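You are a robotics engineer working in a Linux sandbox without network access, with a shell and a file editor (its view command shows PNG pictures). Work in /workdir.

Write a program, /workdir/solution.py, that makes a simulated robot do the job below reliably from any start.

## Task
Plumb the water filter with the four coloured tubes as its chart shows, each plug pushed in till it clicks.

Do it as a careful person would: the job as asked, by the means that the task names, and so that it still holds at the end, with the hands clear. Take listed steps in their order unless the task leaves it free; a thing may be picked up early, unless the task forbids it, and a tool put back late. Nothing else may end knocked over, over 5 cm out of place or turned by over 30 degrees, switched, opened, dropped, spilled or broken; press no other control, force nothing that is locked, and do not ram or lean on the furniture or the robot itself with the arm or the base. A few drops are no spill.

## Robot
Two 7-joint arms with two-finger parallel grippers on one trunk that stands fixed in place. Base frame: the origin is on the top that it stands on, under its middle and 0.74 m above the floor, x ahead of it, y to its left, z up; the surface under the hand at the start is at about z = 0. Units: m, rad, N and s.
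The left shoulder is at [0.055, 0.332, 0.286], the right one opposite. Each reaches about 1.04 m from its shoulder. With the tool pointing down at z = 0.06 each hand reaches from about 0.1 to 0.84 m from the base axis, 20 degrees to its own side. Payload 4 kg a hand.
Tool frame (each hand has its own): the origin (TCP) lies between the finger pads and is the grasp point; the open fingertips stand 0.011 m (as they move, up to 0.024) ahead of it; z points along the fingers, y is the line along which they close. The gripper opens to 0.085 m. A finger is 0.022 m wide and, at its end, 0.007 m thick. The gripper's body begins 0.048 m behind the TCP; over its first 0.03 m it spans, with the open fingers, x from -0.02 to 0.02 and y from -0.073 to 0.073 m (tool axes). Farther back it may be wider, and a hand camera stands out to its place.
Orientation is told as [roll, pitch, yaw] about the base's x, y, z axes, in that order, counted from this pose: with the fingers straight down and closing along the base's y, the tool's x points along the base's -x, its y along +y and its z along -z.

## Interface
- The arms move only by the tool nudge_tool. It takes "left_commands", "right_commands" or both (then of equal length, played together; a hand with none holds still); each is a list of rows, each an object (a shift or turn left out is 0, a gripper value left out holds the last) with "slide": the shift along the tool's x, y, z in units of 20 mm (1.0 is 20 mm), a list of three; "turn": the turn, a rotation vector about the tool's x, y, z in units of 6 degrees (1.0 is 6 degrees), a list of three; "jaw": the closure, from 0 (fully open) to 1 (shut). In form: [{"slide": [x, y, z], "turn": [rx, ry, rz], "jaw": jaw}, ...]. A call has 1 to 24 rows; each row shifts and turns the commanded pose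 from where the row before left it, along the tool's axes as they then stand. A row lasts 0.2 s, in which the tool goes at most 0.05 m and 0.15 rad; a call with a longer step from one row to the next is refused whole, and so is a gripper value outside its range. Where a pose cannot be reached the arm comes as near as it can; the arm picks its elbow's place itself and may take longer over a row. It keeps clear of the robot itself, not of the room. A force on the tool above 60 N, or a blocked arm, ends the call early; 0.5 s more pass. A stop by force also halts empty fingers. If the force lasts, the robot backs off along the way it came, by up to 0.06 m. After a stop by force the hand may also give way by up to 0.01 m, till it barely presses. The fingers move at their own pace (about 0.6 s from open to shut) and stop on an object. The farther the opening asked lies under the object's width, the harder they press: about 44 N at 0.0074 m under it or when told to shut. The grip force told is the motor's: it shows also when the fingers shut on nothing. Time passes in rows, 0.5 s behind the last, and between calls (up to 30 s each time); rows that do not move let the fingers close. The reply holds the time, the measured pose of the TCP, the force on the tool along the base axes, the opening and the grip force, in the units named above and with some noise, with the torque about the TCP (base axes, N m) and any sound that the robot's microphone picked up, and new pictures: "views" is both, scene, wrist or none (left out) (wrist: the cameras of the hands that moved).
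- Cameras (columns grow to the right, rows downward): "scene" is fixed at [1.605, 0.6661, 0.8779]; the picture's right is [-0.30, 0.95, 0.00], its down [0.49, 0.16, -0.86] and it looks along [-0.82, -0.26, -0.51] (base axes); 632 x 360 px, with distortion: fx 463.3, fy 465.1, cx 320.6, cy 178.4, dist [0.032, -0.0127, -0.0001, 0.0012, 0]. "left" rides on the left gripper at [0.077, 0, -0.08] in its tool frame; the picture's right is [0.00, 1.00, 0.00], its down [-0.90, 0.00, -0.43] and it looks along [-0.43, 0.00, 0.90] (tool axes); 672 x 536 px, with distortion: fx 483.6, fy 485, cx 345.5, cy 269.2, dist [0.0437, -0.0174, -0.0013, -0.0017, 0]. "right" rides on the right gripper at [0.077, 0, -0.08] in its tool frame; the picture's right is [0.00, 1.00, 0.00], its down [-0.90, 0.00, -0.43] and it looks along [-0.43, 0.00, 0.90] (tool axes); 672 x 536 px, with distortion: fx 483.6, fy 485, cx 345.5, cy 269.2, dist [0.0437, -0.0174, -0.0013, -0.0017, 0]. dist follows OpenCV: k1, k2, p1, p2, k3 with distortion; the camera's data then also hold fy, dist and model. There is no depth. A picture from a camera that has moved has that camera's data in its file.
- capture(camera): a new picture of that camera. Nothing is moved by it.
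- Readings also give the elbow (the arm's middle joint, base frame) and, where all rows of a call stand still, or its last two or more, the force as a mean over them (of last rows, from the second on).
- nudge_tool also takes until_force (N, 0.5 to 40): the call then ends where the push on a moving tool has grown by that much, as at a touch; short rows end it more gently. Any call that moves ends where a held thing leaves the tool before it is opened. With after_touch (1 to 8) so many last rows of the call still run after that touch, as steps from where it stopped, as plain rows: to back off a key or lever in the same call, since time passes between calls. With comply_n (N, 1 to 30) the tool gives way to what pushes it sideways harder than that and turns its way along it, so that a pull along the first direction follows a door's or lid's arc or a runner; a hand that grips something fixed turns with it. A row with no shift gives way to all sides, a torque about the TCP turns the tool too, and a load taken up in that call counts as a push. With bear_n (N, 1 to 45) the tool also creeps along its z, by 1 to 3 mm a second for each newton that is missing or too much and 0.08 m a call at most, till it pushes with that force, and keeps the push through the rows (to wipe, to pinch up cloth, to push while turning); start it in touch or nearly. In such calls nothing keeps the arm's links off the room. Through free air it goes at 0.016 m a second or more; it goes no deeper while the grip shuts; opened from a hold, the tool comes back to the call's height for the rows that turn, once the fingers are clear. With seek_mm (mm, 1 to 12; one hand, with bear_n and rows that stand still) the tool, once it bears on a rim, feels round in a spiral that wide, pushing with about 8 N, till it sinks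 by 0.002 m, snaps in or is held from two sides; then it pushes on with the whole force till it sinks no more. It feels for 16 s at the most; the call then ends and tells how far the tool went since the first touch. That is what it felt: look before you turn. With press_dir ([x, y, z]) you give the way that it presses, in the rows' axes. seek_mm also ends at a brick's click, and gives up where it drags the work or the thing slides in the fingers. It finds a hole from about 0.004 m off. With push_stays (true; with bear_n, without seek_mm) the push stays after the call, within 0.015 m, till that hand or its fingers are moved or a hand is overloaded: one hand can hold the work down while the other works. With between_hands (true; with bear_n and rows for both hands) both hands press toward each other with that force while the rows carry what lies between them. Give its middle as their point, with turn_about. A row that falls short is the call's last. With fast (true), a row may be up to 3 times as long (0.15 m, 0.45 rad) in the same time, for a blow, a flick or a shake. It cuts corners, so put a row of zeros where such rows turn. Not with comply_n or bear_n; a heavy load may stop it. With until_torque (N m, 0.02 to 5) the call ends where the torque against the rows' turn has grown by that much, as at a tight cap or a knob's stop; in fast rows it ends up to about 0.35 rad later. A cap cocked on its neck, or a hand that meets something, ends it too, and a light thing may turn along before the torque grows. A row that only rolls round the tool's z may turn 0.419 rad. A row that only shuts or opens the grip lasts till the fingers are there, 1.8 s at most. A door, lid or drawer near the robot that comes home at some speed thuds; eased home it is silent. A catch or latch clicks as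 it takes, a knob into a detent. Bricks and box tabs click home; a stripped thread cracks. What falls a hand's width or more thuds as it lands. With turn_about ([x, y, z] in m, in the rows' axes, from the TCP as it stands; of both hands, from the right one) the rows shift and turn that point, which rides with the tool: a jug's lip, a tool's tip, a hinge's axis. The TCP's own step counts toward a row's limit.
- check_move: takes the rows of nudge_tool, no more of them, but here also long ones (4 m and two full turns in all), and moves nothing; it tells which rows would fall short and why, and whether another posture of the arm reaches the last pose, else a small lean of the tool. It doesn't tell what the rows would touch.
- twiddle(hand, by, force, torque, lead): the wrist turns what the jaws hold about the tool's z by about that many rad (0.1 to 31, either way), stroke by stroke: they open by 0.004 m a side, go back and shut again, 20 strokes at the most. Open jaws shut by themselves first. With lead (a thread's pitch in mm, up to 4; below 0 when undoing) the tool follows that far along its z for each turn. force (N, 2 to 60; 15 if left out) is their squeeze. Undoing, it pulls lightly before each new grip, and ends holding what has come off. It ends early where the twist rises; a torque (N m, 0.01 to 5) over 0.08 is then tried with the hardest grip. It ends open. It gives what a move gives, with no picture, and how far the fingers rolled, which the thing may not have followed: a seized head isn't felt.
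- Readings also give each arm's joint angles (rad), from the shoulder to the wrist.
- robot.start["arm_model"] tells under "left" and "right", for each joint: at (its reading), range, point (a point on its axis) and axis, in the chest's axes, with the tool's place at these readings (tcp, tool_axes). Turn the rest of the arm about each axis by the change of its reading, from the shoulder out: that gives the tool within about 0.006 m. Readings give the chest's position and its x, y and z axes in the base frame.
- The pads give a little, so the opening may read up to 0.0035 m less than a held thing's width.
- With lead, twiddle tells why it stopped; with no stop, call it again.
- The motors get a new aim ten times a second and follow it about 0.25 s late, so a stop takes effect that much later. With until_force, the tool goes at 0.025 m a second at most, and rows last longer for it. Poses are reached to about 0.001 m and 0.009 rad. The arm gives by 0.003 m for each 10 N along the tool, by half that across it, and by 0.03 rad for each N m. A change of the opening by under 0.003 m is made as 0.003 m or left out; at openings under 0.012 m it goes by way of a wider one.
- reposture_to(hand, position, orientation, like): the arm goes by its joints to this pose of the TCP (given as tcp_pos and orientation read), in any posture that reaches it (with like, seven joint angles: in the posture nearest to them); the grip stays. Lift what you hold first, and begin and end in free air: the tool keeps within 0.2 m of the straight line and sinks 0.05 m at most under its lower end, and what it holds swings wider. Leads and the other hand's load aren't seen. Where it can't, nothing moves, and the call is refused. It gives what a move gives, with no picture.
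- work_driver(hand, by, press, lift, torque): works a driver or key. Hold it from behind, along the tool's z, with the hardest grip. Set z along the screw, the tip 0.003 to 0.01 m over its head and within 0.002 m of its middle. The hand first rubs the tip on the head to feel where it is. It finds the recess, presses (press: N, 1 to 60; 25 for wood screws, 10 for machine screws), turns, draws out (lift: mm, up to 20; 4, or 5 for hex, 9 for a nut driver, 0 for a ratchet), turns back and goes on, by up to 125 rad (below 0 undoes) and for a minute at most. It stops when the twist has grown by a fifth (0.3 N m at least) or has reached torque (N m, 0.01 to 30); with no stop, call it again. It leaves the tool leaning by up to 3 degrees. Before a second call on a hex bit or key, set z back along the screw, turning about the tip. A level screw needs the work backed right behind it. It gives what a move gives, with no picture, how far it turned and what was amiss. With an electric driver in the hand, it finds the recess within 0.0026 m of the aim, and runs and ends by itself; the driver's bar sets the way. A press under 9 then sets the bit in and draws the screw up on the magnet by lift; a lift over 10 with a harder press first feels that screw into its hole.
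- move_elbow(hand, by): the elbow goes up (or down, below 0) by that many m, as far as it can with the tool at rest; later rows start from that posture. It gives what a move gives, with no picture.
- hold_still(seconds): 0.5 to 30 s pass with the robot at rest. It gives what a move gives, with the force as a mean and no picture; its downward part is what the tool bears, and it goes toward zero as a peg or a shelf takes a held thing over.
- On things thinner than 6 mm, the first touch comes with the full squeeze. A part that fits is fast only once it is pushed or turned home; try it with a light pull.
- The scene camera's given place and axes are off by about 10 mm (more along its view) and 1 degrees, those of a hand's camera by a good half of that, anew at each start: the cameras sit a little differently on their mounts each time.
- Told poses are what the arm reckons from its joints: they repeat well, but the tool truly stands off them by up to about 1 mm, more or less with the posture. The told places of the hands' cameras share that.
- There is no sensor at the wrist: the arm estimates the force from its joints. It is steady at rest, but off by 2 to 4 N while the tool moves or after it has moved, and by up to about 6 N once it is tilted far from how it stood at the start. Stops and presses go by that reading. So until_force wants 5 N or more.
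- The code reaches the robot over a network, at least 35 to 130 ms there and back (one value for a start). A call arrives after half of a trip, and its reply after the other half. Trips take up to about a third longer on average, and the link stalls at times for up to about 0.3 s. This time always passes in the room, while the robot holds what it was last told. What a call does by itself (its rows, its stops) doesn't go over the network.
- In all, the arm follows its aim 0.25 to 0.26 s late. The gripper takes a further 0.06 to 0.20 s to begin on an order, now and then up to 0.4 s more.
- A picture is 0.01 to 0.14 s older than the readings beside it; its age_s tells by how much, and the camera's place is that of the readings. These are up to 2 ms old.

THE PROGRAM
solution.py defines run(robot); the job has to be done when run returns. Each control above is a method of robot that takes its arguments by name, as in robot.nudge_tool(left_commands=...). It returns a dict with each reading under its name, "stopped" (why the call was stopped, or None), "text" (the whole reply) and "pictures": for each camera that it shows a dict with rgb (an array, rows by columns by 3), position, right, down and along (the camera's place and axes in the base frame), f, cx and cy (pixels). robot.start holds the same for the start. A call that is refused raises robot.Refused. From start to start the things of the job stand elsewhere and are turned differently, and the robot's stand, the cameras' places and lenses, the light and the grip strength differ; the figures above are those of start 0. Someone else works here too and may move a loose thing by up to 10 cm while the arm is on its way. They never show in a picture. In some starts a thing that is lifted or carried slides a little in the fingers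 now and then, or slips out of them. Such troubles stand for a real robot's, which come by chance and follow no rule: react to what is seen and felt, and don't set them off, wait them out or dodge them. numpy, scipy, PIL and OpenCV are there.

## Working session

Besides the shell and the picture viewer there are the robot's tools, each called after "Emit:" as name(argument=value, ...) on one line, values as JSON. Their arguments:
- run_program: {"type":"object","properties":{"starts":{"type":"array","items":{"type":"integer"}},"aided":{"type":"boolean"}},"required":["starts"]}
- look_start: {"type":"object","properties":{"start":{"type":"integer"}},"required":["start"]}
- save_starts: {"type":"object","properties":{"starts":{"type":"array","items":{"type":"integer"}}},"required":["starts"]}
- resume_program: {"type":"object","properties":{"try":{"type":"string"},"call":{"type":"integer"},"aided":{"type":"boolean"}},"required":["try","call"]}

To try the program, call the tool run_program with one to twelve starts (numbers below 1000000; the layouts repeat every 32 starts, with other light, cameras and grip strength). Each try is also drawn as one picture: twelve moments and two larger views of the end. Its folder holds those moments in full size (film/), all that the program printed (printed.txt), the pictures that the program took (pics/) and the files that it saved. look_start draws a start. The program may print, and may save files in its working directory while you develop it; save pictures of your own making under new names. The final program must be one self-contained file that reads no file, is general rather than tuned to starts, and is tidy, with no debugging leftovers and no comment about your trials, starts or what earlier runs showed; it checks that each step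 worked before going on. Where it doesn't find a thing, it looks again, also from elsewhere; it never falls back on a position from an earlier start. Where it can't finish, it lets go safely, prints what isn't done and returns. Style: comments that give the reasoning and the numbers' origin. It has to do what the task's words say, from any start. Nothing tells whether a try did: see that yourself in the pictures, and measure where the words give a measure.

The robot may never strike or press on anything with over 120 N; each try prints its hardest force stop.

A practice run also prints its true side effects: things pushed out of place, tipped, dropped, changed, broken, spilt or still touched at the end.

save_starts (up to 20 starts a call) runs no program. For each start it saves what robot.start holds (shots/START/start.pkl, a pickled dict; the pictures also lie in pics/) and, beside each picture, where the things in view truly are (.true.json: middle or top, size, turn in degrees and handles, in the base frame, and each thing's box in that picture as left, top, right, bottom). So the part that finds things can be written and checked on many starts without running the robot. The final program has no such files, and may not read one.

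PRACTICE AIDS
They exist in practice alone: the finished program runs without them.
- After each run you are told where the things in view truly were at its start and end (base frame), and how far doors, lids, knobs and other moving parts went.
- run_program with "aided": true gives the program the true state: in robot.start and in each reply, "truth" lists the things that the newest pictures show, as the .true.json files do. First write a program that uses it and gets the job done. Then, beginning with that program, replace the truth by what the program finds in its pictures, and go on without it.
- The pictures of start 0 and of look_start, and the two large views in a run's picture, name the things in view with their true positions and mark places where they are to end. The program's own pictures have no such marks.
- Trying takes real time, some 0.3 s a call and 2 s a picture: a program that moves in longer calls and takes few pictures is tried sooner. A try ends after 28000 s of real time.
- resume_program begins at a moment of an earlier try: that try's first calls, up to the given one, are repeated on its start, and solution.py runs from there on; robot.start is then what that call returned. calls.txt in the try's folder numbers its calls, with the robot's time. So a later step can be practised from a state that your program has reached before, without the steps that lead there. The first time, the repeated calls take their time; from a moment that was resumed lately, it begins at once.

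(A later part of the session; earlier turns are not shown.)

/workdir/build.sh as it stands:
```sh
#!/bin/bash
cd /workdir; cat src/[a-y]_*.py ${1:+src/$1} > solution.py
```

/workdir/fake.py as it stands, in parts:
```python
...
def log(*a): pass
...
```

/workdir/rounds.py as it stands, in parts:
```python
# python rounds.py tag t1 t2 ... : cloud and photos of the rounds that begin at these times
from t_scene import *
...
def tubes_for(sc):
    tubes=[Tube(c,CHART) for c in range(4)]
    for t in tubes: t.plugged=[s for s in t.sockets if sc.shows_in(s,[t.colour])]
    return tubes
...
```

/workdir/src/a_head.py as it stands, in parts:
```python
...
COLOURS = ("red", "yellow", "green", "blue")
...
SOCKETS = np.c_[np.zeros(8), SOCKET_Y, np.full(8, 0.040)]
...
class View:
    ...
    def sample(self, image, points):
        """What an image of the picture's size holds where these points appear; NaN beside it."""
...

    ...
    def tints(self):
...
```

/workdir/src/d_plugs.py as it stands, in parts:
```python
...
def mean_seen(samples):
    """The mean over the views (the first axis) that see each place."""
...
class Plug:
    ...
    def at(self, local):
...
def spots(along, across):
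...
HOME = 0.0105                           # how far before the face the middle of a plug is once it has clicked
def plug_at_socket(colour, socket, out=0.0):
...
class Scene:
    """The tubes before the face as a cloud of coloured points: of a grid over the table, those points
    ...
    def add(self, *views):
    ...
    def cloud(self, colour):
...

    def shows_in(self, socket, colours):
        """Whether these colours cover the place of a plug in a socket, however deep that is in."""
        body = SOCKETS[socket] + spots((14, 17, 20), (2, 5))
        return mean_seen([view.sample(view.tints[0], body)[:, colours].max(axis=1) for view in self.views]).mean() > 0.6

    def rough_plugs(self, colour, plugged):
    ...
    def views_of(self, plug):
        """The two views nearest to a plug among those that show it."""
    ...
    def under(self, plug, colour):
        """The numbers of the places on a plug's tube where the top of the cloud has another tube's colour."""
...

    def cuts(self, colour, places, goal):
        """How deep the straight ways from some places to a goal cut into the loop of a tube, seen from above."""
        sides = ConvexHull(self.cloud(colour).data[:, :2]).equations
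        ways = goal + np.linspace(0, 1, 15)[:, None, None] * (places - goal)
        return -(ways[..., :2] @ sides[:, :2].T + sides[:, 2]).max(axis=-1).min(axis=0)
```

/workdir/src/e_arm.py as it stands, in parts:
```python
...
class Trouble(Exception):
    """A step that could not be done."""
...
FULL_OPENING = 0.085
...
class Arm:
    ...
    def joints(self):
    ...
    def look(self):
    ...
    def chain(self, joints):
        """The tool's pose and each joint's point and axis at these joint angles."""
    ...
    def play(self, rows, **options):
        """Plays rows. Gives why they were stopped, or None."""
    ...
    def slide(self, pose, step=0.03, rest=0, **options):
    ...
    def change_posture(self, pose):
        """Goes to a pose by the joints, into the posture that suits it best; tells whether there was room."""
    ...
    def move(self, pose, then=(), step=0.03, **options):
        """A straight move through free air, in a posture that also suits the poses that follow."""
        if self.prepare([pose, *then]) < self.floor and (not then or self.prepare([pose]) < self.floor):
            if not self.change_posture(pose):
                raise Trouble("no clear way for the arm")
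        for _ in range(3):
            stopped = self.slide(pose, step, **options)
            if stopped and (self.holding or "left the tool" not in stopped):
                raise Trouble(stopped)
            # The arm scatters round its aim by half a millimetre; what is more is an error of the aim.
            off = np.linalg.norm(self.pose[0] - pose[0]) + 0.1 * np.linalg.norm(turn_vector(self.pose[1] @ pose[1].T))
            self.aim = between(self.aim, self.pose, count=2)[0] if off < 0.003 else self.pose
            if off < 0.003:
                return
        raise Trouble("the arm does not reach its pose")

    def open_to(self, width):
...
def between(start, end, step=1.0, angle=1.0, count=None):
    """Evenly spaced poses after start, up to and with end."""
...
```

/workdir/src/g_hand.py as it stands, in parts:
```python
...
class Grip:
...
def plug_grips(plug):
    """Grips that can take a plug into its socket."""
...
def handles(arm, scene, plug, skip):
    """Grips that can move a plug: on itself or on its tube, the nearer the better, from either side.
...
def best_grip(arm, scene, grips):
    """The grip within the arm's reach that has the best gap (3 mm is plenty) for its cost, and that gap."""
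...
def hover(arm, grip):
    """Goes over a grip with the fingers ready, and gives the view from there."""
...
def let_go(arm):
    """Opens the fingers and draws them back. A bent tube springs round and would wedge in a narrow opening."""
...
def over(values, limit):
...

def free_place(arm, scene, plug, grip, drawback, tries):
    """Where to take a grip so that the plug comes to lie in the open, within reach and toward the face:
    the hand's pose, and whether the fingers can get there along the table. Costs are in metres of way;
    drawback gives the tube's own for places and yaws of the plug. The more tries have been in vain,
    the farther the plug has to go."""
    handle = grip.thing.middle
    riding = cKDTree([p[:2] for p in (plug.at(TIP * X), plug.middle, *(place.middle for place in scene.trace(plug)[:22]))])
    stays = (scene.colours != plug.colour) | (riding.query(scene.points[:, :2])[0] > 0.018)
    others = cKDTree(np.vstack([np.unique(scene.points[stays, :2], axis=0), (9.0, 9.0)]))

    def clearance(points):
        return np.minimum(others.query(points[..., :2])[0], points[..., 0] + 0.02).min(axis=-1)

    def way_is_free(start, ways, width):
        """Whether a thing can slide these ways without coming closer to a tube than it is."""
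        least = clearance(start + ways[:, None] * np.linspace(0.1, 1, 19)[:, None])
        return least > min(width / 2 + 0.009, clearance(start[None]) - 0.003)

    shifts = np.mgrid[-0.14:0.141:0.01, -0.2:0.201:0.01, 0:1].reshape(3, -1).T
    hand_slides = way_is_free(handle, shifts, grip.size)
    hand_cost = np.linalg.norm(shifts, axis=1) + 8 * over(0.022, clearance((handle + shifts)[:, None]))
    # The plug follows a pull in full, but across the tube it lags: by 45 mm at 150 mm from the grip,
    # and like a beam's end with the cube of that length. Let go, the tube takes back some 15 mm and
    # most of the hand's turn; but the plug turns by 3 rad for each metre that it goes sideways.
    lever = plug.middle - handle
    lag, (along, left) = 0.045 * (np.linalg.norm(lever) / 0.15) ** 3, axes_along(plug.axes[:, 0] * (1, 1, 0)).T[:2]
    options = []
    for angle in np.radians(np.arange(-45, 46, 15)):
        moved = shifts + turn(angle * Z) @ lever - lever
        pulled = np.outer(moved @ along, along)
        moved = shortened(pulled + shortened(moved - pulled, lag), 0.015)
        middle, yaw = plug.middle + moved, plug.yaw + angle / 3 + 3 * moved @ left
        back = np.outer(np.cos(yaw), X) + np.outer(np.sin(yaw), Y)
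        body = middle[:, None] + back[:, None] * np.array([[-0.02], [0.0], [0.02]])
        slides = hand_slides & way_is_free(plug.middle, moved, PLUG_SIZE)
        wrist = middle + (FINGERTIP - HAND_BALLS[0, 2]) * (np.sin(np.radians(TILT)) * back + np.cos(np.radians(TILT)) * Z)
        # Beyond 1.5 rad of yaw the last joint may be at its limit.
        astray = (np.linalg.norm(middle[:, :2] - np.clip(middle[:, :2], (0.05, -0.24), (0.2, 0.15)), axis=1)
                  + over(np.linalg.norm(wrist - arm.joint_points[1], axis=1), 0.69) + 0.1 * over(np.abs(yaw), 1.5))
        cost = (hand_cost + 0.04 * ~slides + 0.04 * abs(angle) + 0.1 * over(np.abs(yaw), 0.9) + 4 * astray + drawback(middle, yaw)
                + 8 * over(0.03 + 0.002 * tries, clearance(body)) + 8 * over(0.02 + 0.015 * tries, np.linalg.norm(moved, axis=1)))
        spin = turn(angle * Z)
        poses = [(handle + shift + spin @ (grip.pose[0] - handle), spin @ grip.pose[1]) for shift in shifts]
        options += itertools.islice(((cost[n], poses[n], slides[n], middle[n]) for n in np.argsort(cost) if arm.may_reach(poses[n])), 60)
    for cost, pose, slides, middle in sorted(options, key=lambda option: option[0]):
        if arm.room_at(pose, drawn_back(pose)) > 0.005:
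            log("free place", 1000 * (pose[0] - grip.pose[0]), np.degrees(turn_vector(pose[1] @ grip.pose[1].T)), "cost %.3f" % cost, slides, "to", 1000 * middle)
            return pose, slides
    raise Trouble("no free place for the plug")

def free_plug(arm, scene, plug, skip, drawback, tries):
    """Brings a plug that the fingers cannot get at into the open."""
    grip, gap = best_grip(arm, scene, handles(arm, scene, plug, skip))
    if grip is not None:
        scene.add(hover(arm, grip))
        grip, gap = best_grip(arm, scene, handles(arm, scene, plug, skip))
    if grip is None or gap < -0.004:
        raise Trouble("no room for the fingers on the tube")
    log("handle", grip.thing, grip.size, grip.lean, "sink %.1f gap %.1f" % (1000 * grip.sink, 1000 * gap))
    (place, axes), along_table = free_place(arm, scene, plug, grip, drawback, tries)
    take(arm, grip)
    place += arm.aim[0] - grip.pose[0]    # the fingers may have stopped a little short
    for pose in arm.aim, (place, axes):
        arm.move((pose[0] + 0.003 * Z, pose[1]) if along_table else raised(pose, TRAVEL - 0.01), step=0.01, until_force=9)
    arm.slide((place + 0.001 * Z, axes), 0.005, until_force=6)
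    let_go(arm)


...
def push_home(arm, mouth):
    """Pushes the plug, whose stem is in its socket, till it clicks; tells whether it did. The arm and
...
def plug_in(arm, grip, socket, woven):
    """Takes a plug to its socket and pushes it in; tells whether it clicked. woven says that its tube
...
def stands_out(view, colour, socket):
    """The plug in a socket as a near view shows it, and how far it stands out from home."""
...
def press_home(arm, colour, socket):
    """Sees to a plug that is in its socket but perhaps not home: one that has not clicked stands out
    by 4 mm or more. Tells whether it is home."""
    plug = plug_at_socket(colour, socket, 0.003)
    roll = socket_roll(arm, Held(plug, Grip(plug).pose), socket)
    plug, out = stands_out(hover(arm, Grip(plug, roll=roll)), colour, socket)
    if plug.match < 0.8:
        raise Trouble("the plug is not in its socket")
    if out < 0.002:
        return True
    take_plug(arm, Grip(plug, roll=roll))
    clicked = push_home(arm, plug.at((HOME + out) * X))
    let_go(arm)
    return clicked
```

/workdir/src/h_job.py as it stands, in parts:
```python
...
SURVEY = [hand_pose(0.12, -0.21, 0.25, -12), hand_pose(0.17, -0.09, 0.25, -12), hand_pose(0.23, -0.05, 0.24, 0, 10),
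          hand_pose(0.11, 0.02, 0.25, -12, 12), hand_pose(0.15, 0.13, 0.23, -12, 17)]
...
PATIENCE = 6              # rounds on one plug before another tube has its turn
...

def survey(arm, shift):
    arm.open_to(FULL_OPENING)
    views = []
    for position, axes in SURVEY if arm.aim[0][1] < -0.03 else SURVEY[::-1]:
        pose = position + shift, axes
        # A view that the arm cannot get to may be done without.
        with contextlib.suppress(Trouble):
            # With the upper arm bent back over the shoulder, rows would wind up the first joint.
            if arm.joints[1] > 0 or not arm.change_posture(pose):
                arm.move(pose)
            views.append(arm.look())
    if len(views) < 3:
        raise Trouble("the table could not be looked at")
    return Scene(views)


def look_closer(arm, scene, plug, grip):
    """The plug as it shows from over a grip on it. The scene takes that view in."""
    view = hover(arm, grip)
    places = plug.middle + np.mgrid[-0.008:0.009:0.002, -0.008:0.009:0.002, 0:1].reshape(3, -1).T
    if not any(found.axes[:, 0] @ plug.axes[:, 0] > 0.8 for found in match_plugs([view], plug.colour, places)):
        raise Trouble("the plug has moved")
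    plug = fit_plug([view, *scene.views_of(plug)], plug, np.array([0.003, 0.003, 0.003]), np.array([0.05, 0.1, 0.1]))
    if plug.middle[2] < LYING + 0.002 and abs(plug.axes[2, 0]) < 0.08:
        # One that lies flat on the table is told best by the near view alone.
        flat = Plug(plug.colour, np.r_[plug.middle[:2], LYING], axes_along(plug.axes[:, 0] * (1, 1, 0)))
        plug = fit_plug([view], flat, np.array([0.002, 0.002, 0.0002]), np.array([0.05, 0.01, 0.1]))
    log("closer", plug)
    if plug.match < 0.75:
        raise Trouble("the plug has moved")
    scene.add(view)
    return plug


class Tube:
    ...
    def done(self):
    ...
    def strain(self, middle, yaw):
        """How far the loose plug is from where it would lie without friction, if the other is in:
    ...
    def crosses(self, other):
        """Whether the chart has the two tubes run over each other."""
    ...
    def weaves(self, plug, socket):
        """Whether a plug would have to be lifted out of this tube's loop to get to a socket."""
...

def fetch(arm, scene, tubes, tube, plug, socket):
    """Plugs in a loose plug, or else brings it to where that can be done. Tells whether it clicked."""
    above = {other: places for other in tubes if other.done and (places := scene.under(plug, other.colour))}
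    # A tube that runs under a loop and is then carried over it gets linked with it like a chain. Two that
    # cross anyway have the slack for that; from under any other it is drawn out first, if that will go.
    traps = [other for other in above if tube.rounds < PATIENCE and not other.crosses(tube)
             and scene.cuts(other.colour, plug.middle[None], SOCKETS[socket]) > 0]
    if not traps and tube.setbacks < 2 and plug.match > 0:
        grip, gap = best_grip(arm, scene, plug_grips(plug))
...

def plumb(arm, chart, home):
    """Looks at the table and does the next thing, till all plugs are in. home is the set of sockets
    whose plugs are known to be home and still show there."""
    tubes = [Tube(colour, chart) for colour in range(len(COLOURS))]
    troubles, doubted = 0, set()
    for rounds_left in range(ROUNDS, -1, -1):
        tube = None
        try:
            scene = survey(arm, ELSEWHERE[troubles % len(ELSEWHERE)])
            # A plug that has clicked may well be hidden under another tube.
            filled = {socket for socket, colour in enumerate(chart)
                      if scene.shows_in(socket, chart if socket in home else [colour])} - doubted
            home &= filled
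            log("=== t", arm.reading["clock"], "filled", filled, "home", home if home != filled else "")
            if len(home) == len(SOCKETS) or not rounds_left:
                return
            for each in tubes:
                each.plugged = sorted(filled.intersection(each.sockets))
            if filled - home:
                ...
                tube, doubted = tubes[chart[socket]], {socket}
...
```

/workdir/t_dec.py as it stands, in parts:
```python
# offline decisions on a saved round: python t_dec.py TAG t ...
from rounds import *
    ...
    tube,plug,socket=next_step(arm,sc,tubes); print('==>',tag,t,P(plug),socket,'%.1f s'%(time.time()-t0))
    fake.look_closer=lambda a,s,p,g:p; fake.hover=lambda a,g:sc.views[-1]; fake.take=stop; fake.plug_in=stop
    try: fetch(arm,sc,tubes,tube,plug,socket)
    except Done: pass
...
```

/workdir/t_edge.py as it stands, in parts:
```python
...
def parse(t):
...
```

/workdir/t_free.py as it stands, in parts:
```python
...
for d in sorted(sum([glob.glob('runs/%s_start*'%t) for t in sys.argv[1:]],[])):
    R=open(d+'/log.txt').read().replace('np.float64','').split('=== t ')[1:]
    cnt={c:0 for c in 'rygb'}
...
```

```bash
cd /workdir && python - <<'E'
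def sub(f,*pairs):
    s=open(f).read()
    for a,b in pairs:
        assert s.count(a)==1,(f,a,s.count(a))
        s=s.replace(a,b)
    open(f,'w').write(s)

sub('src/e_arm.py',
('''        for _ in range(3):
            stopped = self.slide(pose, step, **options)
            if stopped and (self.holding or "left the tool" not in stopped):
                raise Trouble(stopped)
''','''        start = self.aim
        for _ in range(3):
            stopped = self.slide(pose, step, **options)
            if stopped and (self.holding or "left the tool" not in stopped):
                # A taut tube clings to the fingers; a few centimetres back it drops off.
                self.slide(between(self.aim, start, 0.05)[0], 0.01)
                raise Trouble(stopped)
'''))

sub('src/d_plugs.py',
('''    def shows_in(self, socket, colours):
        """Whether these colours cover the place of a plug in a socket, however deep that is in."""
        body = SOCKETS[socket] + spots((14, 17, 20), (2, 5))
        return mean_seen([view.sample(view.tints[0], body)[:, colours].max(axis=1) for view in self.views]).mean() > 0.6
''','''    def shows_in(self, socket, colours, unseen):
        """Whether these colours cover the place of a plug in a socket, however deep that is in.
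        unseen is the answer if no view shows that place."""
        body = SOCKETS[socket] + spots((14, 17, 20), (2, 5))
        seen = np.array([view.sample(view.tints[0], body)[:, colours].max(axis=1) for view in self.views])
        return mean_seen(seen).mean() > 0.6 if np.isfinite(seen).any(axis=0).all() else unseen
'''),
('''    def cuts(self, colour, places, goal):
        """How deep the straight ways from some places to a goal cut into the loop of a tube, seen from above."""
        sides = ConvexHull(self.cloud(colour).data[:, :2]).equations
        ways = goal + np.linspace(0, 1, 15)[:, None, None] * (places - goal)
        return -(ways[..., :2] @ sides[:, :2].T + sides[:, 2]).max(axis=-1).min(axis=0)
''','''    def depth_in(self, colour, places):
        """How deep some places lie in the loop of a tube, seen from above."""
        sides = ConvexHull(self.cloud(colour).data[:, :2]).equations
        return -(places[..., :2] @ sides[:, :2].T + sides[:, 2]).max(axis=-1)

    def cuts(self, colour, places, goal):
        """How deep the straight ways from some places to a goal cut into the loop of a tube."""
        return self.depth_in(colour, goal + np.linspace(0, 1, 15)[:, None, None] * (places - goal)).max(axis=0)
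'''))

sub('src/g_hand.py',
('''def free_place(arm, scene, plug, grip, drawback, tries):
    """Where to take a grip so that the plug comes to lie in the open, within reach and toward the face:
    the hand's pose, and whether the fingers can get there along the table. Costs are in metres of way;
    drawback gives the tube's own for places and yaws of the plug. The more tries have been in vain,
    the farther the plug has to go."""
    handle = grip.thing.middle
''','''def free_place(arm, scene, step, grip):
    """Where to take a grip so that the plug comes to lie in the open, within reach and toward the face:
    the hand's pose, and whether the fingers can get there along the table. Costs are in metres of way.
    The more tries have been in vain, the farther the plug has to go."""
    plug, handle, tries = step.plug, grip.thing.middle, step.tries
'''),
('''clearance((handle + shifts)[:, None]))
''','''clearance((handle + shifts)[:, None]))
    # A loop that lies over the tube rises with it, so that fingers inside it cannot leave it.
    for loop in step.above:
        depth = scene.depth_in(loop.colour, handle)
        hand_cost += 30 * (depth > 0) * over(min(depth, 0.02), scene.depth_in(loop.colour, handle + shifts))
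'''),
("drawback(middle, yaw)\n","step.drawback(middle, yaw)\n"),
('''def free_plug(arm, scene, plug, skip, drawback, tries):
    """Brings a plug that the fingers cannot get at into the open."""
    grip, gap = best_grip(arm, scene, handles(arm, scene, plug, skip))
    if grip is not None:
        scene.add(hover(arm, grip))
        grip, gap = best_grip(arm, scene, handles(arm, scene, plug, skip))
''','''def free_plug(arm, scene, step):
    """Brings a plug that the fingers cannot get at into the open."""
    grip, gap = best_grip(arm, scene, handles(arm, scene, step.plug, step.skip))
    if grip is not None:
        scene.add(hover(arm, grip))
        grip, gap = best_grip(arm, scene, [*handles(arm, scene, step.plug, step.skip), grip])
'''),
("free_place(arm, scene, plug, grip, drawback, tries)\n    take","free_place(arm, scene, step, grip)\n    take"),
('''    """Sees to a plug that is in its socket but perhaps not home: one that has not clicked stands out
    by 4 mm or more. Tells whether it is home."""''','''    """Sees to a plug that is in its socket but perhaps not home; tells whether it is home now. One that
    has not clicked stands out by 4 mm or more; one that has can be drawn out by 2 mm of play."""'''),
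("    if out < 0.002:\n","    if out < 0.0014:\n"),
('''    clicked = push_home(arm, plug.at((HOME + out) * X))
    let_go(arm)
    return clicked''','''    clicked = push_home(arm, plug.at((HOME + out) * X))
    let_go(arm)
    return clicked or out < 0.003'''))

s=open('src/h_job.py').read()
i=s.index('def survey('); j=s.index('def look_closer')
s=s[:i]+'''def survey(arm, shift):
    views = []
    for position, axes in SURVEY if arm.aim[0][1] < -0.03 else SURVEY[::-1]:
        pose = position + shift, axes
        # A view that the arm cannot get to may be done without.
        with contextlib.suppress(Trouble):
            # With the upper arm bent back over the shoulder, rows would wind up the first joint.
            if arm.joints[1] > 0 or not arm.change_posture(pose):
                # On the way up a loop may be round the fingers, so they go by feel and open only then.
                arm.move(pose, **({} if views else {"until_force": 12}))
            if arm.width < FULL_OPENING - 0.003:
                arm.open_to(FULL_OPENING)
            views.append(arm.look())
    if len(views) < 3:
        raise Trouble("the table could not be looked at")
    return Scene(views)


'''+s[j:]
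i=s.index('def fetch('); j=s.index('def plumb')
s=s[:i]+'''class Step:
    """A loose plug that is to go into a socket, and the finished loops that its tube runs under."""

    def __init__(self, scene, tubes, tube, plug, socket):
        self.scene, self.tube, self.plug, self.socket = scene, tube, plug, socket
        self.tries = tube.rounds % PATIENCE
        self.above = {other: places for other in tubes if other.done and (places := scene.under(plug, other.colour))}
        # A tube that runs under a loop and is then carried over it gets linked with it like a chain. Two that
        # cross anyway have the slack for that; from under any other it is drawn out first, if that will go.
        self.traps = [other for other in self.above if tube.rounds < PATIENCE and not other.crosses(tube)
                      and scene.cuts(other.colour, plug.middle[None], SOCKETS[socket]) > 0]
        self.skip = max((self.above[other][0] + 4 for other in self.traps), default=0)

    def drawback(self, middles, yaws):
        """What it costs, in metres of way, to lay the plug down at these places and yaws.
        Friction holds it little farther out than where it has been dragged to."""
        holds = max(0.12, self.tube.strain(self.plug.middle, self.plug.yaw) - 0.01)
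        return (2 * over(self.tube.strain(middles, yaws), holds)
                + sum(8 * over(self.scene.cuts(other.colour, middles, SOCKETS[self.socket]), -0.025) for other in self.traps))


def fetch(arm, scene, step):
    """Plugs in a loose plug, or else brings it to where that can be done. Tells whether it clicked."""
    tube = step.tube
    if not step.traps and tube.setbacks < 2 and step.plug.match > 0:
        grip, gap = best_grip(arm, scene, plug_grips(step.plug))
        if grip is not None:
            step.plug = look_closer(arm, scene, step.plug, grip)
            grip, gap = best_grip(arm, scene, plug_grips(step.plug))
        # The cloud is a little fatter than the tubes, so when it takes long a tighter grip is worth a try.
        if grip is not None and gap > -0.0005 * min(tube.rounds, PATIENCE):
            log("grip", grip.lean, "sink %.1f gap %.1f" % (1000 * grip.sink, 1000 * gap), "woven" * int(any(other.weaves(step.plug, step.socket) for other in step.above)))
            return plug_in(arm, grip, step.socket, any(other.weaves(step.plug, step.socket) for other in step.above))
        log("FREE gap %.1f" % (1000 * gap))
    log(*["TRAP %s %s" % (COLOURS[t.colour], step.above[t]) for t in step.traps])
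    tube.setbacks = 0
    free_plug(arm, scene, step)
    return False


def drawn_out(scene, chart):
    """The sockets whose plugs seem to stand out. From this far, colours bleed by up to 2 mm."""
    return {socket for socket, colour in enumerate(chart) for view in scene.views_of(plug_at_socket(colour, socket))[:1]
            if stands_out(view, colour, socket)[1] > 0.002}


'''+s[j:]
open('src/h_job.py','w').write(s)
sub('src/h_job.py',
("    troubles, doubted = 0, set()\n","    troubles, doubted, inspected = 0, set(), False\n"),
("chart if socket in home else [colour])} - doubted","chart if socket in home else [colour], socket in home)} - doubted"),
('''            log("=== t"''','''            if len(home) == len(SOCKETS) and not inspected:
                home -= drawn_out(scene, chart)
                inspected = True
            log("=== t"'''),
("fetch(arm, scene, tubes, tube, plug, socket)","fetch(arm, scene, Step(scene, tubes, tube, plug, socket))"))
sub('rounds.py',("sc.shows_in(s,[t.colour])","sc.shows_in(s,[t.colour],False)"))
sub('t_dec.py',("fetch(arm,sc,tubes,tube,plug,socket)","fetch(arm,sc,Step(sc,tubes,tube,plug,socket))"),
("fake.hover=lambda a,g:sc.views[-1]","fake.hover=lambda a,g:(after or sc.views)[0]"))
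E
python t_dec.py 023_start121 333 023_start119 366 407 023_start107 255 2>&1 | sed 's/np.float64//g' | cut -c1-200
```

```text
  rank <r 86.8 30.7 7.9 yaw 15.9 pitch 3.4 m0.97> 0 now 2.00 later 2.54 gap -5.7
  rank <g 52.1 186.5 9.4 yaw -28.7 pitch 0.1 m1.00> 2 now 2.54 later 3.50 gap 3.8
==> 023_start121 333 <g 52.1 186.5 9.4 yaw -28.7 pitch 0.1 m1.00> 2 2.0 s
TRAP blue [7, 8, 9, 10, 11, 12, 44, 45, 46, 47, 48, 49, 50, 51, 52, 53, 54, 55]
handle <g 175.6 122.5 3.0 yaw -18.1 pitch -0.1 m0.00> 0.006 (0, 0, False) sink 2.0 gap 3.4
free place [-20.0, -20.03, 0.0] [-0.0, 0.0, 45.0] cost 0.154 False to [42.17, 106.89, 9.39]
2.5 s
  rank <r 105.9 65.9 8.3 yaw -63.7 pitch -1.3 m0.98> 3 now 0.00 later 1.08 gap -6.0
==> 023_start119 366 <r 105.9 65.9 8.3 yaw -63.7 pitch -1.3 m0.98> 3 1.8 s
FREE gap -6.0
handle <r 181.2 -117.3 3.0 yaw -102.7 pitch -1.3 m0.00> 0.006 (0, 0, True) sink 1.8 gap 3.3
free place [-60.25, 19.99, 0.0] [0.0, -0.0, 30.0] cost 0.084 True to [72.26, 68.41, 8.34]
2.5 s
  rank <r 59.3 58.2 8.7 yaw -57.4 pitch -0.5 m0.99> 3 now 0.34 later 1.34 gap -2.0
==> 023_start119 407 <r 59.3 58.2 8.7 yaw -57.4 pitch -0.5 m0.99> 3 2.1 s
FREE gap -2.0
handle <r 149.7 -63.2 3.0 yaw -46.9 pitch -1.1 m0.00> 0.006 (0, 0, False) sink 1.8 gap 3.5
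free place [-80.0, 0.0, 0.0] [0.0, 0.0, 0.0] cost 0.206 True to [31.18, 75.42, 8.71]
2.8 s
  rank <r 67.7 103.8 9.6 yaw 79.1 pitch -3.3 m0.77> 0 now 1.02 later 2.84 gap -1000.0
  rank <g 53.5 154.5 7.1 yaw -14.0 pitch -1.1 m0.96> 2 now 2.84 later 2.02 gap -10.9
==> 023_start107 255 <r 67.7 103.8 9.6 yaw 79.1 pitch -3.3 m0.77> 0 2.6 s
FREE gap -1000.0
handle <r 117.4 198.9 25.4 yaw 70.5 pitch -16.0 m0.00> 0.006 (0, 12, False) sink 6.4 gap 3.4
free place [-58.59, -19.32, 0.0] [-0.0, 0.0, 15.0] cost 0.348 True to [57.58, 84.32, 9.61]
3.3 s
```

```bash
cd /workdir && ./build.sh z_try.py && python -c "import ast;ast.parse(open('solution.py').read())"
```

```text
(no output)
```

Emit:
run_program(starts=[183,96,98,99,100,101,102,103,104,105,106,108])

```text
start 183: the program ran to its end; ended at 707 s after 425 calls; force stops 0; side effects: none; picture: runs/027_start183/film.png
truly, at the start (base frame, m): red tube middle [0.721, 0.38, 0.006]; red tube plug middle [0.609, 0.416, 0.008], turned 52.0 degrees; red tube plug middle [0.649, 0.474, 0.008], turned 57.0 degrees; yellow tube middle [0.472, 0.195, 0.004]; yellow tube plug middle [0.392, 0.284, 0.008], turned 22.0 degrees; yellow tube plug middle [0.466, 0.314, 0.008], turned 22.0 degrees; green tube middle [0.766, 0.436, 0.006]; green tube plug middle [0.718, 0.551, 0.008], turned 7.0 degrees; green tube plug middle [0.802, 0.548, 0.008], turned 3.0 degrees; blue tube middle [0.677, 0.344, 0.006]; blue tube plug middle [0.57, 0.401, 0.008], turned 44.0 degrees; blue tube plug middle [0.631, 0.452, 0.008], turned 43.0 degrees
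truly, at the end (base frame, m): red tube middle [0.508, 0.303, 0.022]; red tube plug middle [0.375, 0.314, 0.04], turned 46.0 degrees; red tube plug middle [0.508, 0.448, 0.04], turned 44.0 degrees; yellow tube middle [0.559, 0.348, 0.026]; yellow tube plug middle [0.423, 0.363, 0.04], turned 46.0 degrees; green tube middle [0.6, 0.392, 0.024]; green tube plug middle [0.593, 0.533, 0.04], turned 45.0 degrees; blue tube middle [0.733, 0.516, 0.023]; blue tube plug middle [0.629, 0.569, 0.04], turned 44.0 degrees; blue tube plug middle [0.678, 0.618, 0.04], turned 45.0 degrees; chrome dome cover middle [0.86, 0.705, 0.016], turned 45.0 degrees; new cartridge middle [0.939, 0.655, 0.039], turned 45.0 degrees; worn cartridge middle [0.826, 0.782, 0.039], turned 45.0 degrees; brass ring nut middle [1.037, 0.663, 0.008], turned 45.0 degrees
All eight plugs are home.

start 96: the program ran to its end; ended at 602 s after 360 calls; force stops 0; side effects: none; picture: runs/027_start96/film.png
truly, at the start (base frame, m): red tube middle [0.749, 0.393, 0.004]; red tube plug middle [0.63, 0.399, 0.008], turned 68.0 degrees; red tube plug middle [0.66, 0.473, 0.008], turned 68.0 degrees; yellow tube middle [0.542, 0.228, 0.004]; yellow tube plug middle [0.423, 0.246, 0.008], turned 61.0 degrees; yellow tube plug middle [0.462, 0.317, 0.008], turned 61.0 degrees; green tube middle [0.835, 0.465, 0.004]; green tube plug middle [0.721, 0.501, 0.008], turned 53.0 degrees; green tube plug middle [0.77, 0.565, 0.008], turned 53.0 degrees; blue tube middle [0.654, 0.282, 0.004]; blue tube plug middle [0.538, 0.31, 0.008], turned 57.0 degrees; blue tube plug middle [0.582, 0.377, 0.008], turned 57.0 degrees
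truly, at the end (base frame, m): red tube middle [0.515, 0.308, 0.023]; red tube plug middle [0.374, 0.314, 0.04], turned 45.0 degrees; red tube plug middle [0.508, 0.448, 0.04], turned 45.0 degrees; yellow tube middle [0.559, 0.349, 0.025]; yellow tube plug middle [0.423, 0.363, 0.04], turned 45.0 degrees; yellow tube plug middle [0.545, 0.485, 0.04], turned 44.0 degrees; green tube middle [0.6, 0.391, 0.027]; green tube plug middle [0.46, 0.4, 0.04], turned 45.0 degrees; green tube plug middle [0.593, 0.533, 0.04], turned 45.0 degrees; blue tube middle [0.733, 0.516, 0.023]; blue tube plug middle [0.63, 0.57, 0.04], turned 44.0 degrees; blue tube plug middle [0.678, 0.618, 0.04], turned 45.0 degrees
All eight plugs are home.

start 98: the program ran to its end; ended at 615 s after 371 calls; force stops 0; side effects: none; picture: runs/027_start98/film.png
truly, at the start (base frame, m): red tube middle [0.716, 0.402, 0.004]; red tube plug middle [0.604, 0.424, 0.008], turned 66.0 degrees; red tube plug middle [0.637, 0.497, 0.008], turned 66.0 degrees; yellow tube middle [0.579, 0.168, 0.004]; yellow tube plug middle [0.467, 0.211, 0.008], turned 49.0 degrees; yellow tube plug middle [0.52, 0.272, 0.008], turned 49.0 degrees; green tube middle [0.827, 0.421, 0.004]; green tube plug middle [0.718, 0.47, 0.008], turned 46.0 degrees; green tube plug middle [0.773, 0.528, 0.008], turned 46.0 degrees; blue tube middle [0.569, 0.299, 0.004]; blue tube plug middle [0.461, 0.35, 0.008], turned 45.0 degrees; blue tube plug middle [0.518, 0.407, 0.008], turned 45.0 degrees
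truly, at the end (base frame, m): red tube middle [0.51, 0.303, 0.022]; red tube plug middle [0.375, 0.314, 0.04], turned 45.0 degrees; red tube plug middle [0.508, 0.448, 0.04], turned 45.0 degrees; yellow tube middle [0.559, 0.349, 0.024]; yellow tube plug middle [0.423, 0.363, 0.04], turned 45.0 degrees; yellow tube plug middle [0.545, 0.484, 0.04], turned 44.0 degrees; green tube middle [0.6, 0.391, 0.026]; green tube plug middle [0.46, 0.4, 0.04], turned 45.0 degrees; green tube plug middle [0.593, 0.533, 0.04], turned 45.0 degrees; blue tube middle [0.733, 0.516, 0.023]; blue tube plug middle [0.63, 0.569, 0.04], turned 44.0 degrees; blue tube plug middle [0.678, 0.618, 0.04], turned 44.0 degrees
All eight plugs are home.

start 99: the program ran to its end; ended at 639 s after 382 calls; force stops 0; side effects: none; picture: runs/027_start99/film.png
truly, at the start (base frame, m): red tube middle [0.674, 0.358, 0.004]; red tube plug middle [0.596, 0.449, 0.008], turned 21.0 degrees; red tube plug middle [0.671, 0.478, 0.008], turned 21.0 degrees; yellow tube middle [0.654, 0.226, 0.004]; yellow tube plug middle [0.539, 0.257, 0.008], turned 55.0 degrees; yellow tube plug middle [0.584, 0.323, 0.008], turned 55.0 degrees; green tube middle [0.788, 0.475, 0.004]; green tube plug middle [0.684, 0.535, 0.008], turned 41.0 degrees; green tube plug middle [0.745, 0.587, 0.008], turned 41.0 degrees; blue tube middle [0.584, 0.267, 0.008]; blue tube plug middle [0.48, 0.323, 0.008], turned 39.0 degrees; blue tube plug middle [0.542, 0.374, 0.008], turned 40.0 degrees
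truly, at the end (base frame, m): red tube middle [0.515, 0.307, 0.025]; red tube plug middle [0.375, 0.314, 0.04], turned 46.0 degrees; red tube plug middle [0.508, 0.448, 0.04], turned 45.0 degrees; yellow tube middle [0.558, 0.348, 0.022]; yellow tube plug middle [0.423, 0.363, 0.04], turned 45.0 degrees; yellow tube plug middle [0.545, 0.485, 0.04], turned 44.0 degrees; green tube middle [0.6, 0.391, 0.028]; green tube plug middle [0.46, 0.4, 0.04], turned 45.0 degrees; green tube plug middle [0.593, 0.533, 0.04], turned 44.0 degrees; blue tube middle [0.733, 0.521, 0.028]; blue tube plug middle [0.63, 0.569, 0.04], turned 44.0 degrees; blue tube plug middle [0.679, 0.618, 0.04], turned 44.0 degrees
All eight plugs are home.

start 100: the program ran to its end; ended at 616 s after 367 calls; force stops 0; side effects: none; picture: runs/027_start100/film.png
truly, at the start (base frame, m): red tube middle [0.706, 0.415, 0.004]; red tube plug middle [0.595, 0.457, 0.008], turned 50.0 degrees; red tube plug middle [0.646, 0.518, 0.008], turned 50.0 degrees; yellow tube middle [0.542, 0.214, 0.004]; yellow tube plug middle [0.426, 0.244, 0.008], turned 56.0 degrees; yellow tube plug middle [0.471, 0.31, 0.008], turned 56.0 degrees; green tube middle [0.792, 0.508, 0.004]; green tube plug middle [0.683, 0.557, 0.008], turned 46.0 degrees; green tube plug middle [0.738, 0.615, 0.008], turned 46.0 degrees; blue tube middle [0.643, 0.308, 0.004]; blue tube plug middle [0.525, 0.331, 0.008], turned 59.0 degrees; blue tube plug middle [0.566, 0.4, 0.008], turned 59.0 degrees
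truly, at the end (base frame, m): red tube middle [0.515, 0.307, 0.023]; red tube plug middle [0.374, 0.314, 0.04], turned 45.0 degrees; red tube plug middle [0.508, 0.448, 0.04], turned 45.0 degrees; yellow tube middle [0.559, 0.349, 0.025]; yellow tube plug middle [0.423, 0.363, 0.04], turned 45.0 degrees; yellow tube plug middle [0.545, 0.485, 0.04], turned 44.0 degrees; green tube middle [0.6, 0.391, 0.027]; green tube plug middle [0.46, 0.4, 0.04], turned 45.0 degrees; green tube plug middle [0.593, 0.533, 0.04], turned 44.0 degrees; blue tube middle [0.733, 0.516, 0.023]; blue tube plug middle [0.63, 0.57, 0.04], turned 44.0 degrees; blue tube plug middle [0.678, 0.618, 0.04], turned 45.0 degrees
All eight plugs are home.

start 101: the program ran to its end; ended at 599 s after 360 calls; force stops 0; side effects: none; picture: runs/027_start101/film.png
truly, at the start (base frame, m): red tube middle [0.725, 0.348, 0.004]; red tube plug middle [0.618, 0.401, 0.008], turned 44.0 degrees; red tube plug middle [0.675, 0.457, 0.008], turned 45.0 degrees; yellow tube middle [0.563, 0.141, 0.004]; yellow tube plug middle [0.46, 0.201, 0.008], turned 40.0 degrees; yellow tube plug middle [0.521, 0.252, 0.008], turned 40.0 degrees; green tube middle [0.837, 0.378, 0.004]; green tube plug middle [0.717, 0.388, 0.008], turned 66.0 degrees; green tube plug middle [0.752, 0.465, 0.008], turned 64.0 degrees; blue tube middle [0.574, 0.274, 0.004]; blue tube plug middle [0.493, 0.365, 0.008], turned 19.0 degrees; blue tube plug middle [0.569, 0.392, 0.008], turned 19.0 degrees
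truly, at the end (base frame, m): red tube middle [0.515, 0.307, 0.025]; red tube plug middle [0.375, 0.314, 0.04], turned 46.0 degrees; red tube plug middle [0.508, 0.448, 0.04], turned 44.0 degrees; yellow tube middle [0.559, 0.349, 0.022]; yellow tube plug middle [0.423, 0.363, 0.04], turned 45.0 degrees; yellow tube plug middle [0.545, 0.485, 0.04], turned 44.0 degrees; green tube middle [0.6, 0.391, 0.028]; green tube plug middle [0.46, 0.4, 0.04], turned 45.0 degrees; green tube plug middle [0.593, 0.533, 0.04], turned 45.0 degrees; blue tube middle [0.737, 0.519, 0.023]; blue tube plug middle [0.63, 0.569, 0.04], turned 44.0 degrees; blue tube plug middle [0.678, 0.618, 0.04], turned 44.0 degrees
All eight plugs are home.

start 102: the program ran to its end; ended at 560 s after 337 calls; force stops 0; side effects: none; picture: runs/027_start102/film.png
truly, at the start (base frame, m): red tube middle [0.659, 0.378, 0.007]; red tube plug middle [0.57, 0.459, 0.008], turned 24.0 degrees; red tube plug middle [0.644, 0.491, 0.008], turned 24.0 degrees; yellow tube middle [0.493, 0.21, 0.004]; yellow tube plug middle [0.384, 0.259, 0.008], turned 46.0 degrees; yellow tube plug middle [0.439, 0.317, 0.008], turned 46.0 degrees; green tube middle [0.791, 0.328, 0.004]; green tube plug middle [0.693, 0.398, 0.008], turned 35.0 degrees; green tube plug middle [0.759, 0.444, 0.008], turned 35.0 degrees; blue tube middle [0.583, 0.296, 0.004]; blue tube plug middle [0.483, 0.361, 0.008], turned 38.0 degrees; blue tube plug middle [0.546, 0.409, 0.008], turned 38.0 degrees
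truly, at the end (base frame, m): red tube middle [0.519, 0.311, 0.027]; red tube plug middle [0.375, 0.314, 0.04], turned 46.0 degrees; red tube plug middle [0.508, 0.448, 0.04], turned 44.0 degrees; yellow tube middle [0.559, 0.349, 0.024]; yellow tube plug middle [0.423, 0.363, 0.04], turned 45.0 degrees; yellow tube plug middle [0.545, 0.485, 0.04], turned 44.0 degrees; green tube middle [0.6, 0.391, 0.031]; green tube plug middle [0.46, 0.4, 0.04], turned 45.0 degrees; green tube plug middle [0.593, 0.533, 0.04], turned 45.0 degrees; blue tube middle [0.733, 0.516, 0.023]; blue tube plug middle [0.63, 0.569, 0.04], turned 45.0 degrees; blue tube plug middle [0.678, 0.618, 0.04], turned 44.0 degrees
All eight plugs are home.

start 103: the program ran to its end; ended at 594 s after 354 calls; force stops 0; side effects: none; picture: runs/027_start103/film.png
truly, at the start (base frame, m): red tube middle [0.672, 0.296, 0.006]; red tube plug middle [0.566, 0.346, 0.008], turned 46.0 degrees; red tube plug middle [0.61, 0.398, 0.008], turned 49.0 degrees; yellow tube middle [0.516, 0.154, 0.004]; yellow tube plug middle [0.433, 0.241, 0.008], turned 24.0 degrees; yellow tube plug middle [0.506, 0.274, 0.008], turned 24.0 degrees; green tube middle [0.787, 0.459, 0.004]; green tube plug middle [0.7, 0.542, 0.008], turned 27.0 degrees; green tube plug middle [0.772, 0.578, 0.008], turned 27.0 degrees; blue tube middle [0.6, 0.302, 0.004]; blue tube plug middle [0.492, 0.352, 0.008], turned 44.0 degrees; blue tube plug middle [0.547, 0.41, 0.008], turned 46.0 degrees
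truly, at the end (base frame, m): red tube middle [0.515, 0.308, 0.026]; red tube plug middle [0.508, 0.448, 0.04], turned -135.0 degrees; red tube plug middle [0.374, 0.314, 0.04], turned -135.0 degrees; yellow tube middle [0.559, 0.349, 0.025]; yellow tube plug middle [0.423, 0.363, 0.04], turned 45.0 degrees; yellow tube plug middle [0.545, 0.485, 0.04], turned 45.0 degrees; green tube middle [0.6, 0.391, 0.028]; green tube plug middle [0.46, 0.4, 0.04], turned 45.0 degrees; green tube plug middle [0.593, 0.533, 0.04], turned 45.0 degrees; blue tube middle [0.733, 0.516, 0.023]; blue tube plug middle [0.63, 0.569, 0.04], turned 45.0 degrees; blue tube plug middle [0.678, 0.618, 0.04], turned 45.0 degrees
All eight plugs are home.

start 104: the program ran to its end; ended at 639 s after 363 calls; force stops 0; side effects: none; picture: runs/027_start104/film.png
truly, at the start (base frame, m): red tube middle [0.401, -0.7, 0.004]; red tube plug middle [0.438, -0.586, 0.008], turned -37.0 degrees; red tube plug middle [0.501, -0.634, 0.008], turned -37.0 degrees; yellow tube middle [0.173, -0.486, 0.004]; yellow tube plug middle [0.271, -0.419, 0.008], turned -75.0 degrees; yellow tube plug middle [0.292, -0.496, 0.008], turned -75.0 degrees; green tube middle [0.583, -0.789, 0.004]; green tube plug middle [0.566, -0.67, 0.008], turned -11.0 degrees; green tube plug middle [0.644, -0.686, 0.008], turned -11.0 degrees; blue tube middle [0.344, -0.544, 0.004]; blue tube plug middle [0.37, -0.427, 0.008], turned -32.0 degrees; blue tube plug middle [0.438, -0.47, 0.008], turned -32.0 degrees
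truly, at the end (base frame, m): red tube middle [0.343, -0.479, 0.022]; red tube plug middle [0.35, -0.339, 0.04], turned -45.0 degrees; red tube plug middle [0.483, -0.473, 0.04], turned -45.0 degrees; yellow tube middle [0.384, -0.524, 0.024]; yellow tube plug middle [0.398, -0.388, 0.04], turned -45.0 degrees; yellow tube plug middle [0.52, -0.509, 0.04], turned -46.0 degrees; green tube middle [0.427, -0.565, 0.026]; green tube plug middle [0.435, -0.425, 0.04], turned -45.0 degrees; green tube plug middle [0.568, -0.558, 0.04], turned -45.0 degrees; blue tube middle [0.552, -0.698, 0.023]; blue tube plug middle [0.605, -0.594, 0.04], turned -45.0 degrees; blue tube plug middle [0.654, -0.643, 0.04], turned -45.0 degrees
All eight plugs are home.

start 105: the program ran to its end; ended at 596 s after 351 calls; force stops 0; side effects: none; picture: runs/027_start105/film.png
truly, at the start (base frame, m): red tube middle [0.715, 0.396, 0.004]; red tube plug middle [0.6, 0.431, 0.008], turned 54.0 degrees; red tube plug middle [0.648, 0.495, 0.008], turned 54.0 degrees; yellow tube middle [0.499, 0.162, 0.004]; yellow tube plug middle [0.392, 0.216, 0.008], turned 43.0 degrees; yellow tube plug middle [0.451, 0.271, 0.008], turned 43.0 degrees; green tube middle [0.822, 0.459, 0.004]; green tube plug middle [0.719, 0.52, 0.008], turned 40.0 degrees; green tube plug middle [0.78, 0.571, 0.008], turned 40.0 degrees; blue tube middle [0.59, 0.303, 0.004]; blue tube plug middle [0.477, 0.343, 0.008], turned 51.0 degrees; blue tube plug middle [0.528, 0.405, 0.008], turned 51.0 degrees
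truly, at the end (base frame, m): red tube middle [0.514, 0.307, 0.022]; red tube plug middle [0.374, 0.314, 0.04], turned 45.0 degrees; red tube plug middle [0.508, 0.448, 0.04], turned 45.0 degrees; yellow tube middle [0.559, 0.349, 0.024]; yellow tube plug middle [0.423, 0.363, 0.04], turned 46.0 degrees; yellow tube plug middle [0.545, 0.485, 0.04], turned 44.0 degrees; green tube middle [0.6, 0.391, 0.026]; green tube plug middle [0.46, 0.4, 0.04], turned 45.0 degrees; green tube plug middle [0.593, 0.533, 0.04], turned 45.0 degrees; blue tube middle [0.733, 0.516, 0.023]; blue tube plug middle [0.63, 0.569, 0.04], turned 45.0 degrees; blue tube plug middle [0.678, 0.618, 0.04], turned 44.0 degrees
All eight plugs are home.

start 106: the program ran to its end; ended at 721 s after 434 calls; force stops 0; side effects: none; picture: runs/027_start106/film.png
truly, at the start (base frame, m): red tube middle [0.362, -0.597, 0.004]; red tube plug middle [0.41, -0.487, 0.008], turned -43.0 degrees; red tube plug middle [0.469, -0.542, 0.008], turned -43.0 degrees; yellow tube middle [0.202, -0.475, 0.004]; yellow tube plug middle [0.286, -0.39, 0.008], turned -65.0 degrees; yellow tube plug middle [0.321, -0.463, 0.008], turned -65.0 degrees; green tube middle [0.562, -0.684, 0.004]; green tube plug middle [0.587, -0.567, 0.008], turned -31.0 degrees; green tube plug middle [0.655, -0.609, 0.008], turned -31.0 degrees; blue tube middle [0.414, -0.542, 0.008]; blue tube plug middle [0.461, -0.434, 0.008], turned -46.0 degrees; blue tube plug middle [0.517, -0.491, 0.008], turned -45.0 degrees
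truly, at the end (base frame, m): red tube middle [0.378, -0.444, 0.022]; red tube plug middle [0.385, -0.304, 0.04], turned -45.0 degrees; yellow tube middle [0.419, -0.489, 0.027]; yellow tube plug middle [0.434, -0.353, 0.04], turned -45.0 degrees; green tube middle [0.462, -0.529, 0.024]; green tube plug middle [0.603, -0.522, 0.04], turned -45.0 degrees; blue tube middle [0.59, -0.663, 0.028]; blue tube plug middle [0.64, -0.559, 0.04], turned -46.0 degrees; blue tube plug middle [0.689, -0.608, 0.04], turned -45.0 degrees; chrome dome cover middle [0.776, -0.79, 0.016], turned -45.0 degrees; new cartridge middle [0.725, -0.868, 0.039], turned -45.0 degrees; worn cartridge middle [0.853, -0.755, 0.039], turned -45.0 degrees; brass ring nut middle [0.733, -0.967, 0.008], turned -45.0 degrees
All eight plugs are home.

start 108: the program ran to its end; ended at 629 s after 379 calls; force stops 0; side effects: none; picture: runs/027_start108/film.png
truly, at the start (base frame, m): red tube middle [0.431, -0.695, 0.004]; red tube plug middle [0.448, -0.577, 0.008], turned -27.0 degrees; red tube plug middle [0.519, -0.614, 0.008], turned -27.0 degrees; yellow tube middle [0.193, -0.512, 0.004]; yellow tube plug middle [0.254, -0.409, 0.008], turned -50.0 degrees; yellow tube plug middle [0.305, -0.47, 0.008], turned -50.0 degrees; green tube middle [0.5, -0.779, 0.004]; green tube plug middle [0.561, -0.676, 0.008], turned -50.0 degrees; green tube plug middle [0.612, -0.737, 0.008], turned -50.0 degrees; blue tube middle [0.338, -0.548, 0.004]; blue tube plug middle [0.368, -0.433, 0.008], turned -35.0 degrees; blue tube plug middle [0.434, -0.478, 0.008], turned -35.0 degrees
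truly, at the end (base frame, m): red tube middle [0.343, -0.479, 0.022]; red tube plug middle [0.35, -0.339, 0.04], turned -45.0 degrees; red tube plug middle [0.483, -0.473, 0.04], turned -45.0 degrees; yellow tube middle [0.384, -0.524, 0.023]; yellow tube plug middle [0.399, -0.388, 0.04], turned -45.0 degrees; yellow tube plug middle [0.52, -0.509, 0.04], turned -46.0 degrees; green tube middle [0.427, -0.565, 0.026]; green tube plug middle [0.435, -0.425, 0.04], turned -45.0 degrees; green tube plug middle [0.568, -0.558, 0.04], turned -45.0 degrees; blue tube middle [0.551, -0.698, 0.023]; blue tube plug middle [0.605, -0.594, 0.04], turned -45.0 degrees; blue tube plug middle [0.654, -0.643, 0.04], turned -45.0 degrees
All eight plugs are home.
```

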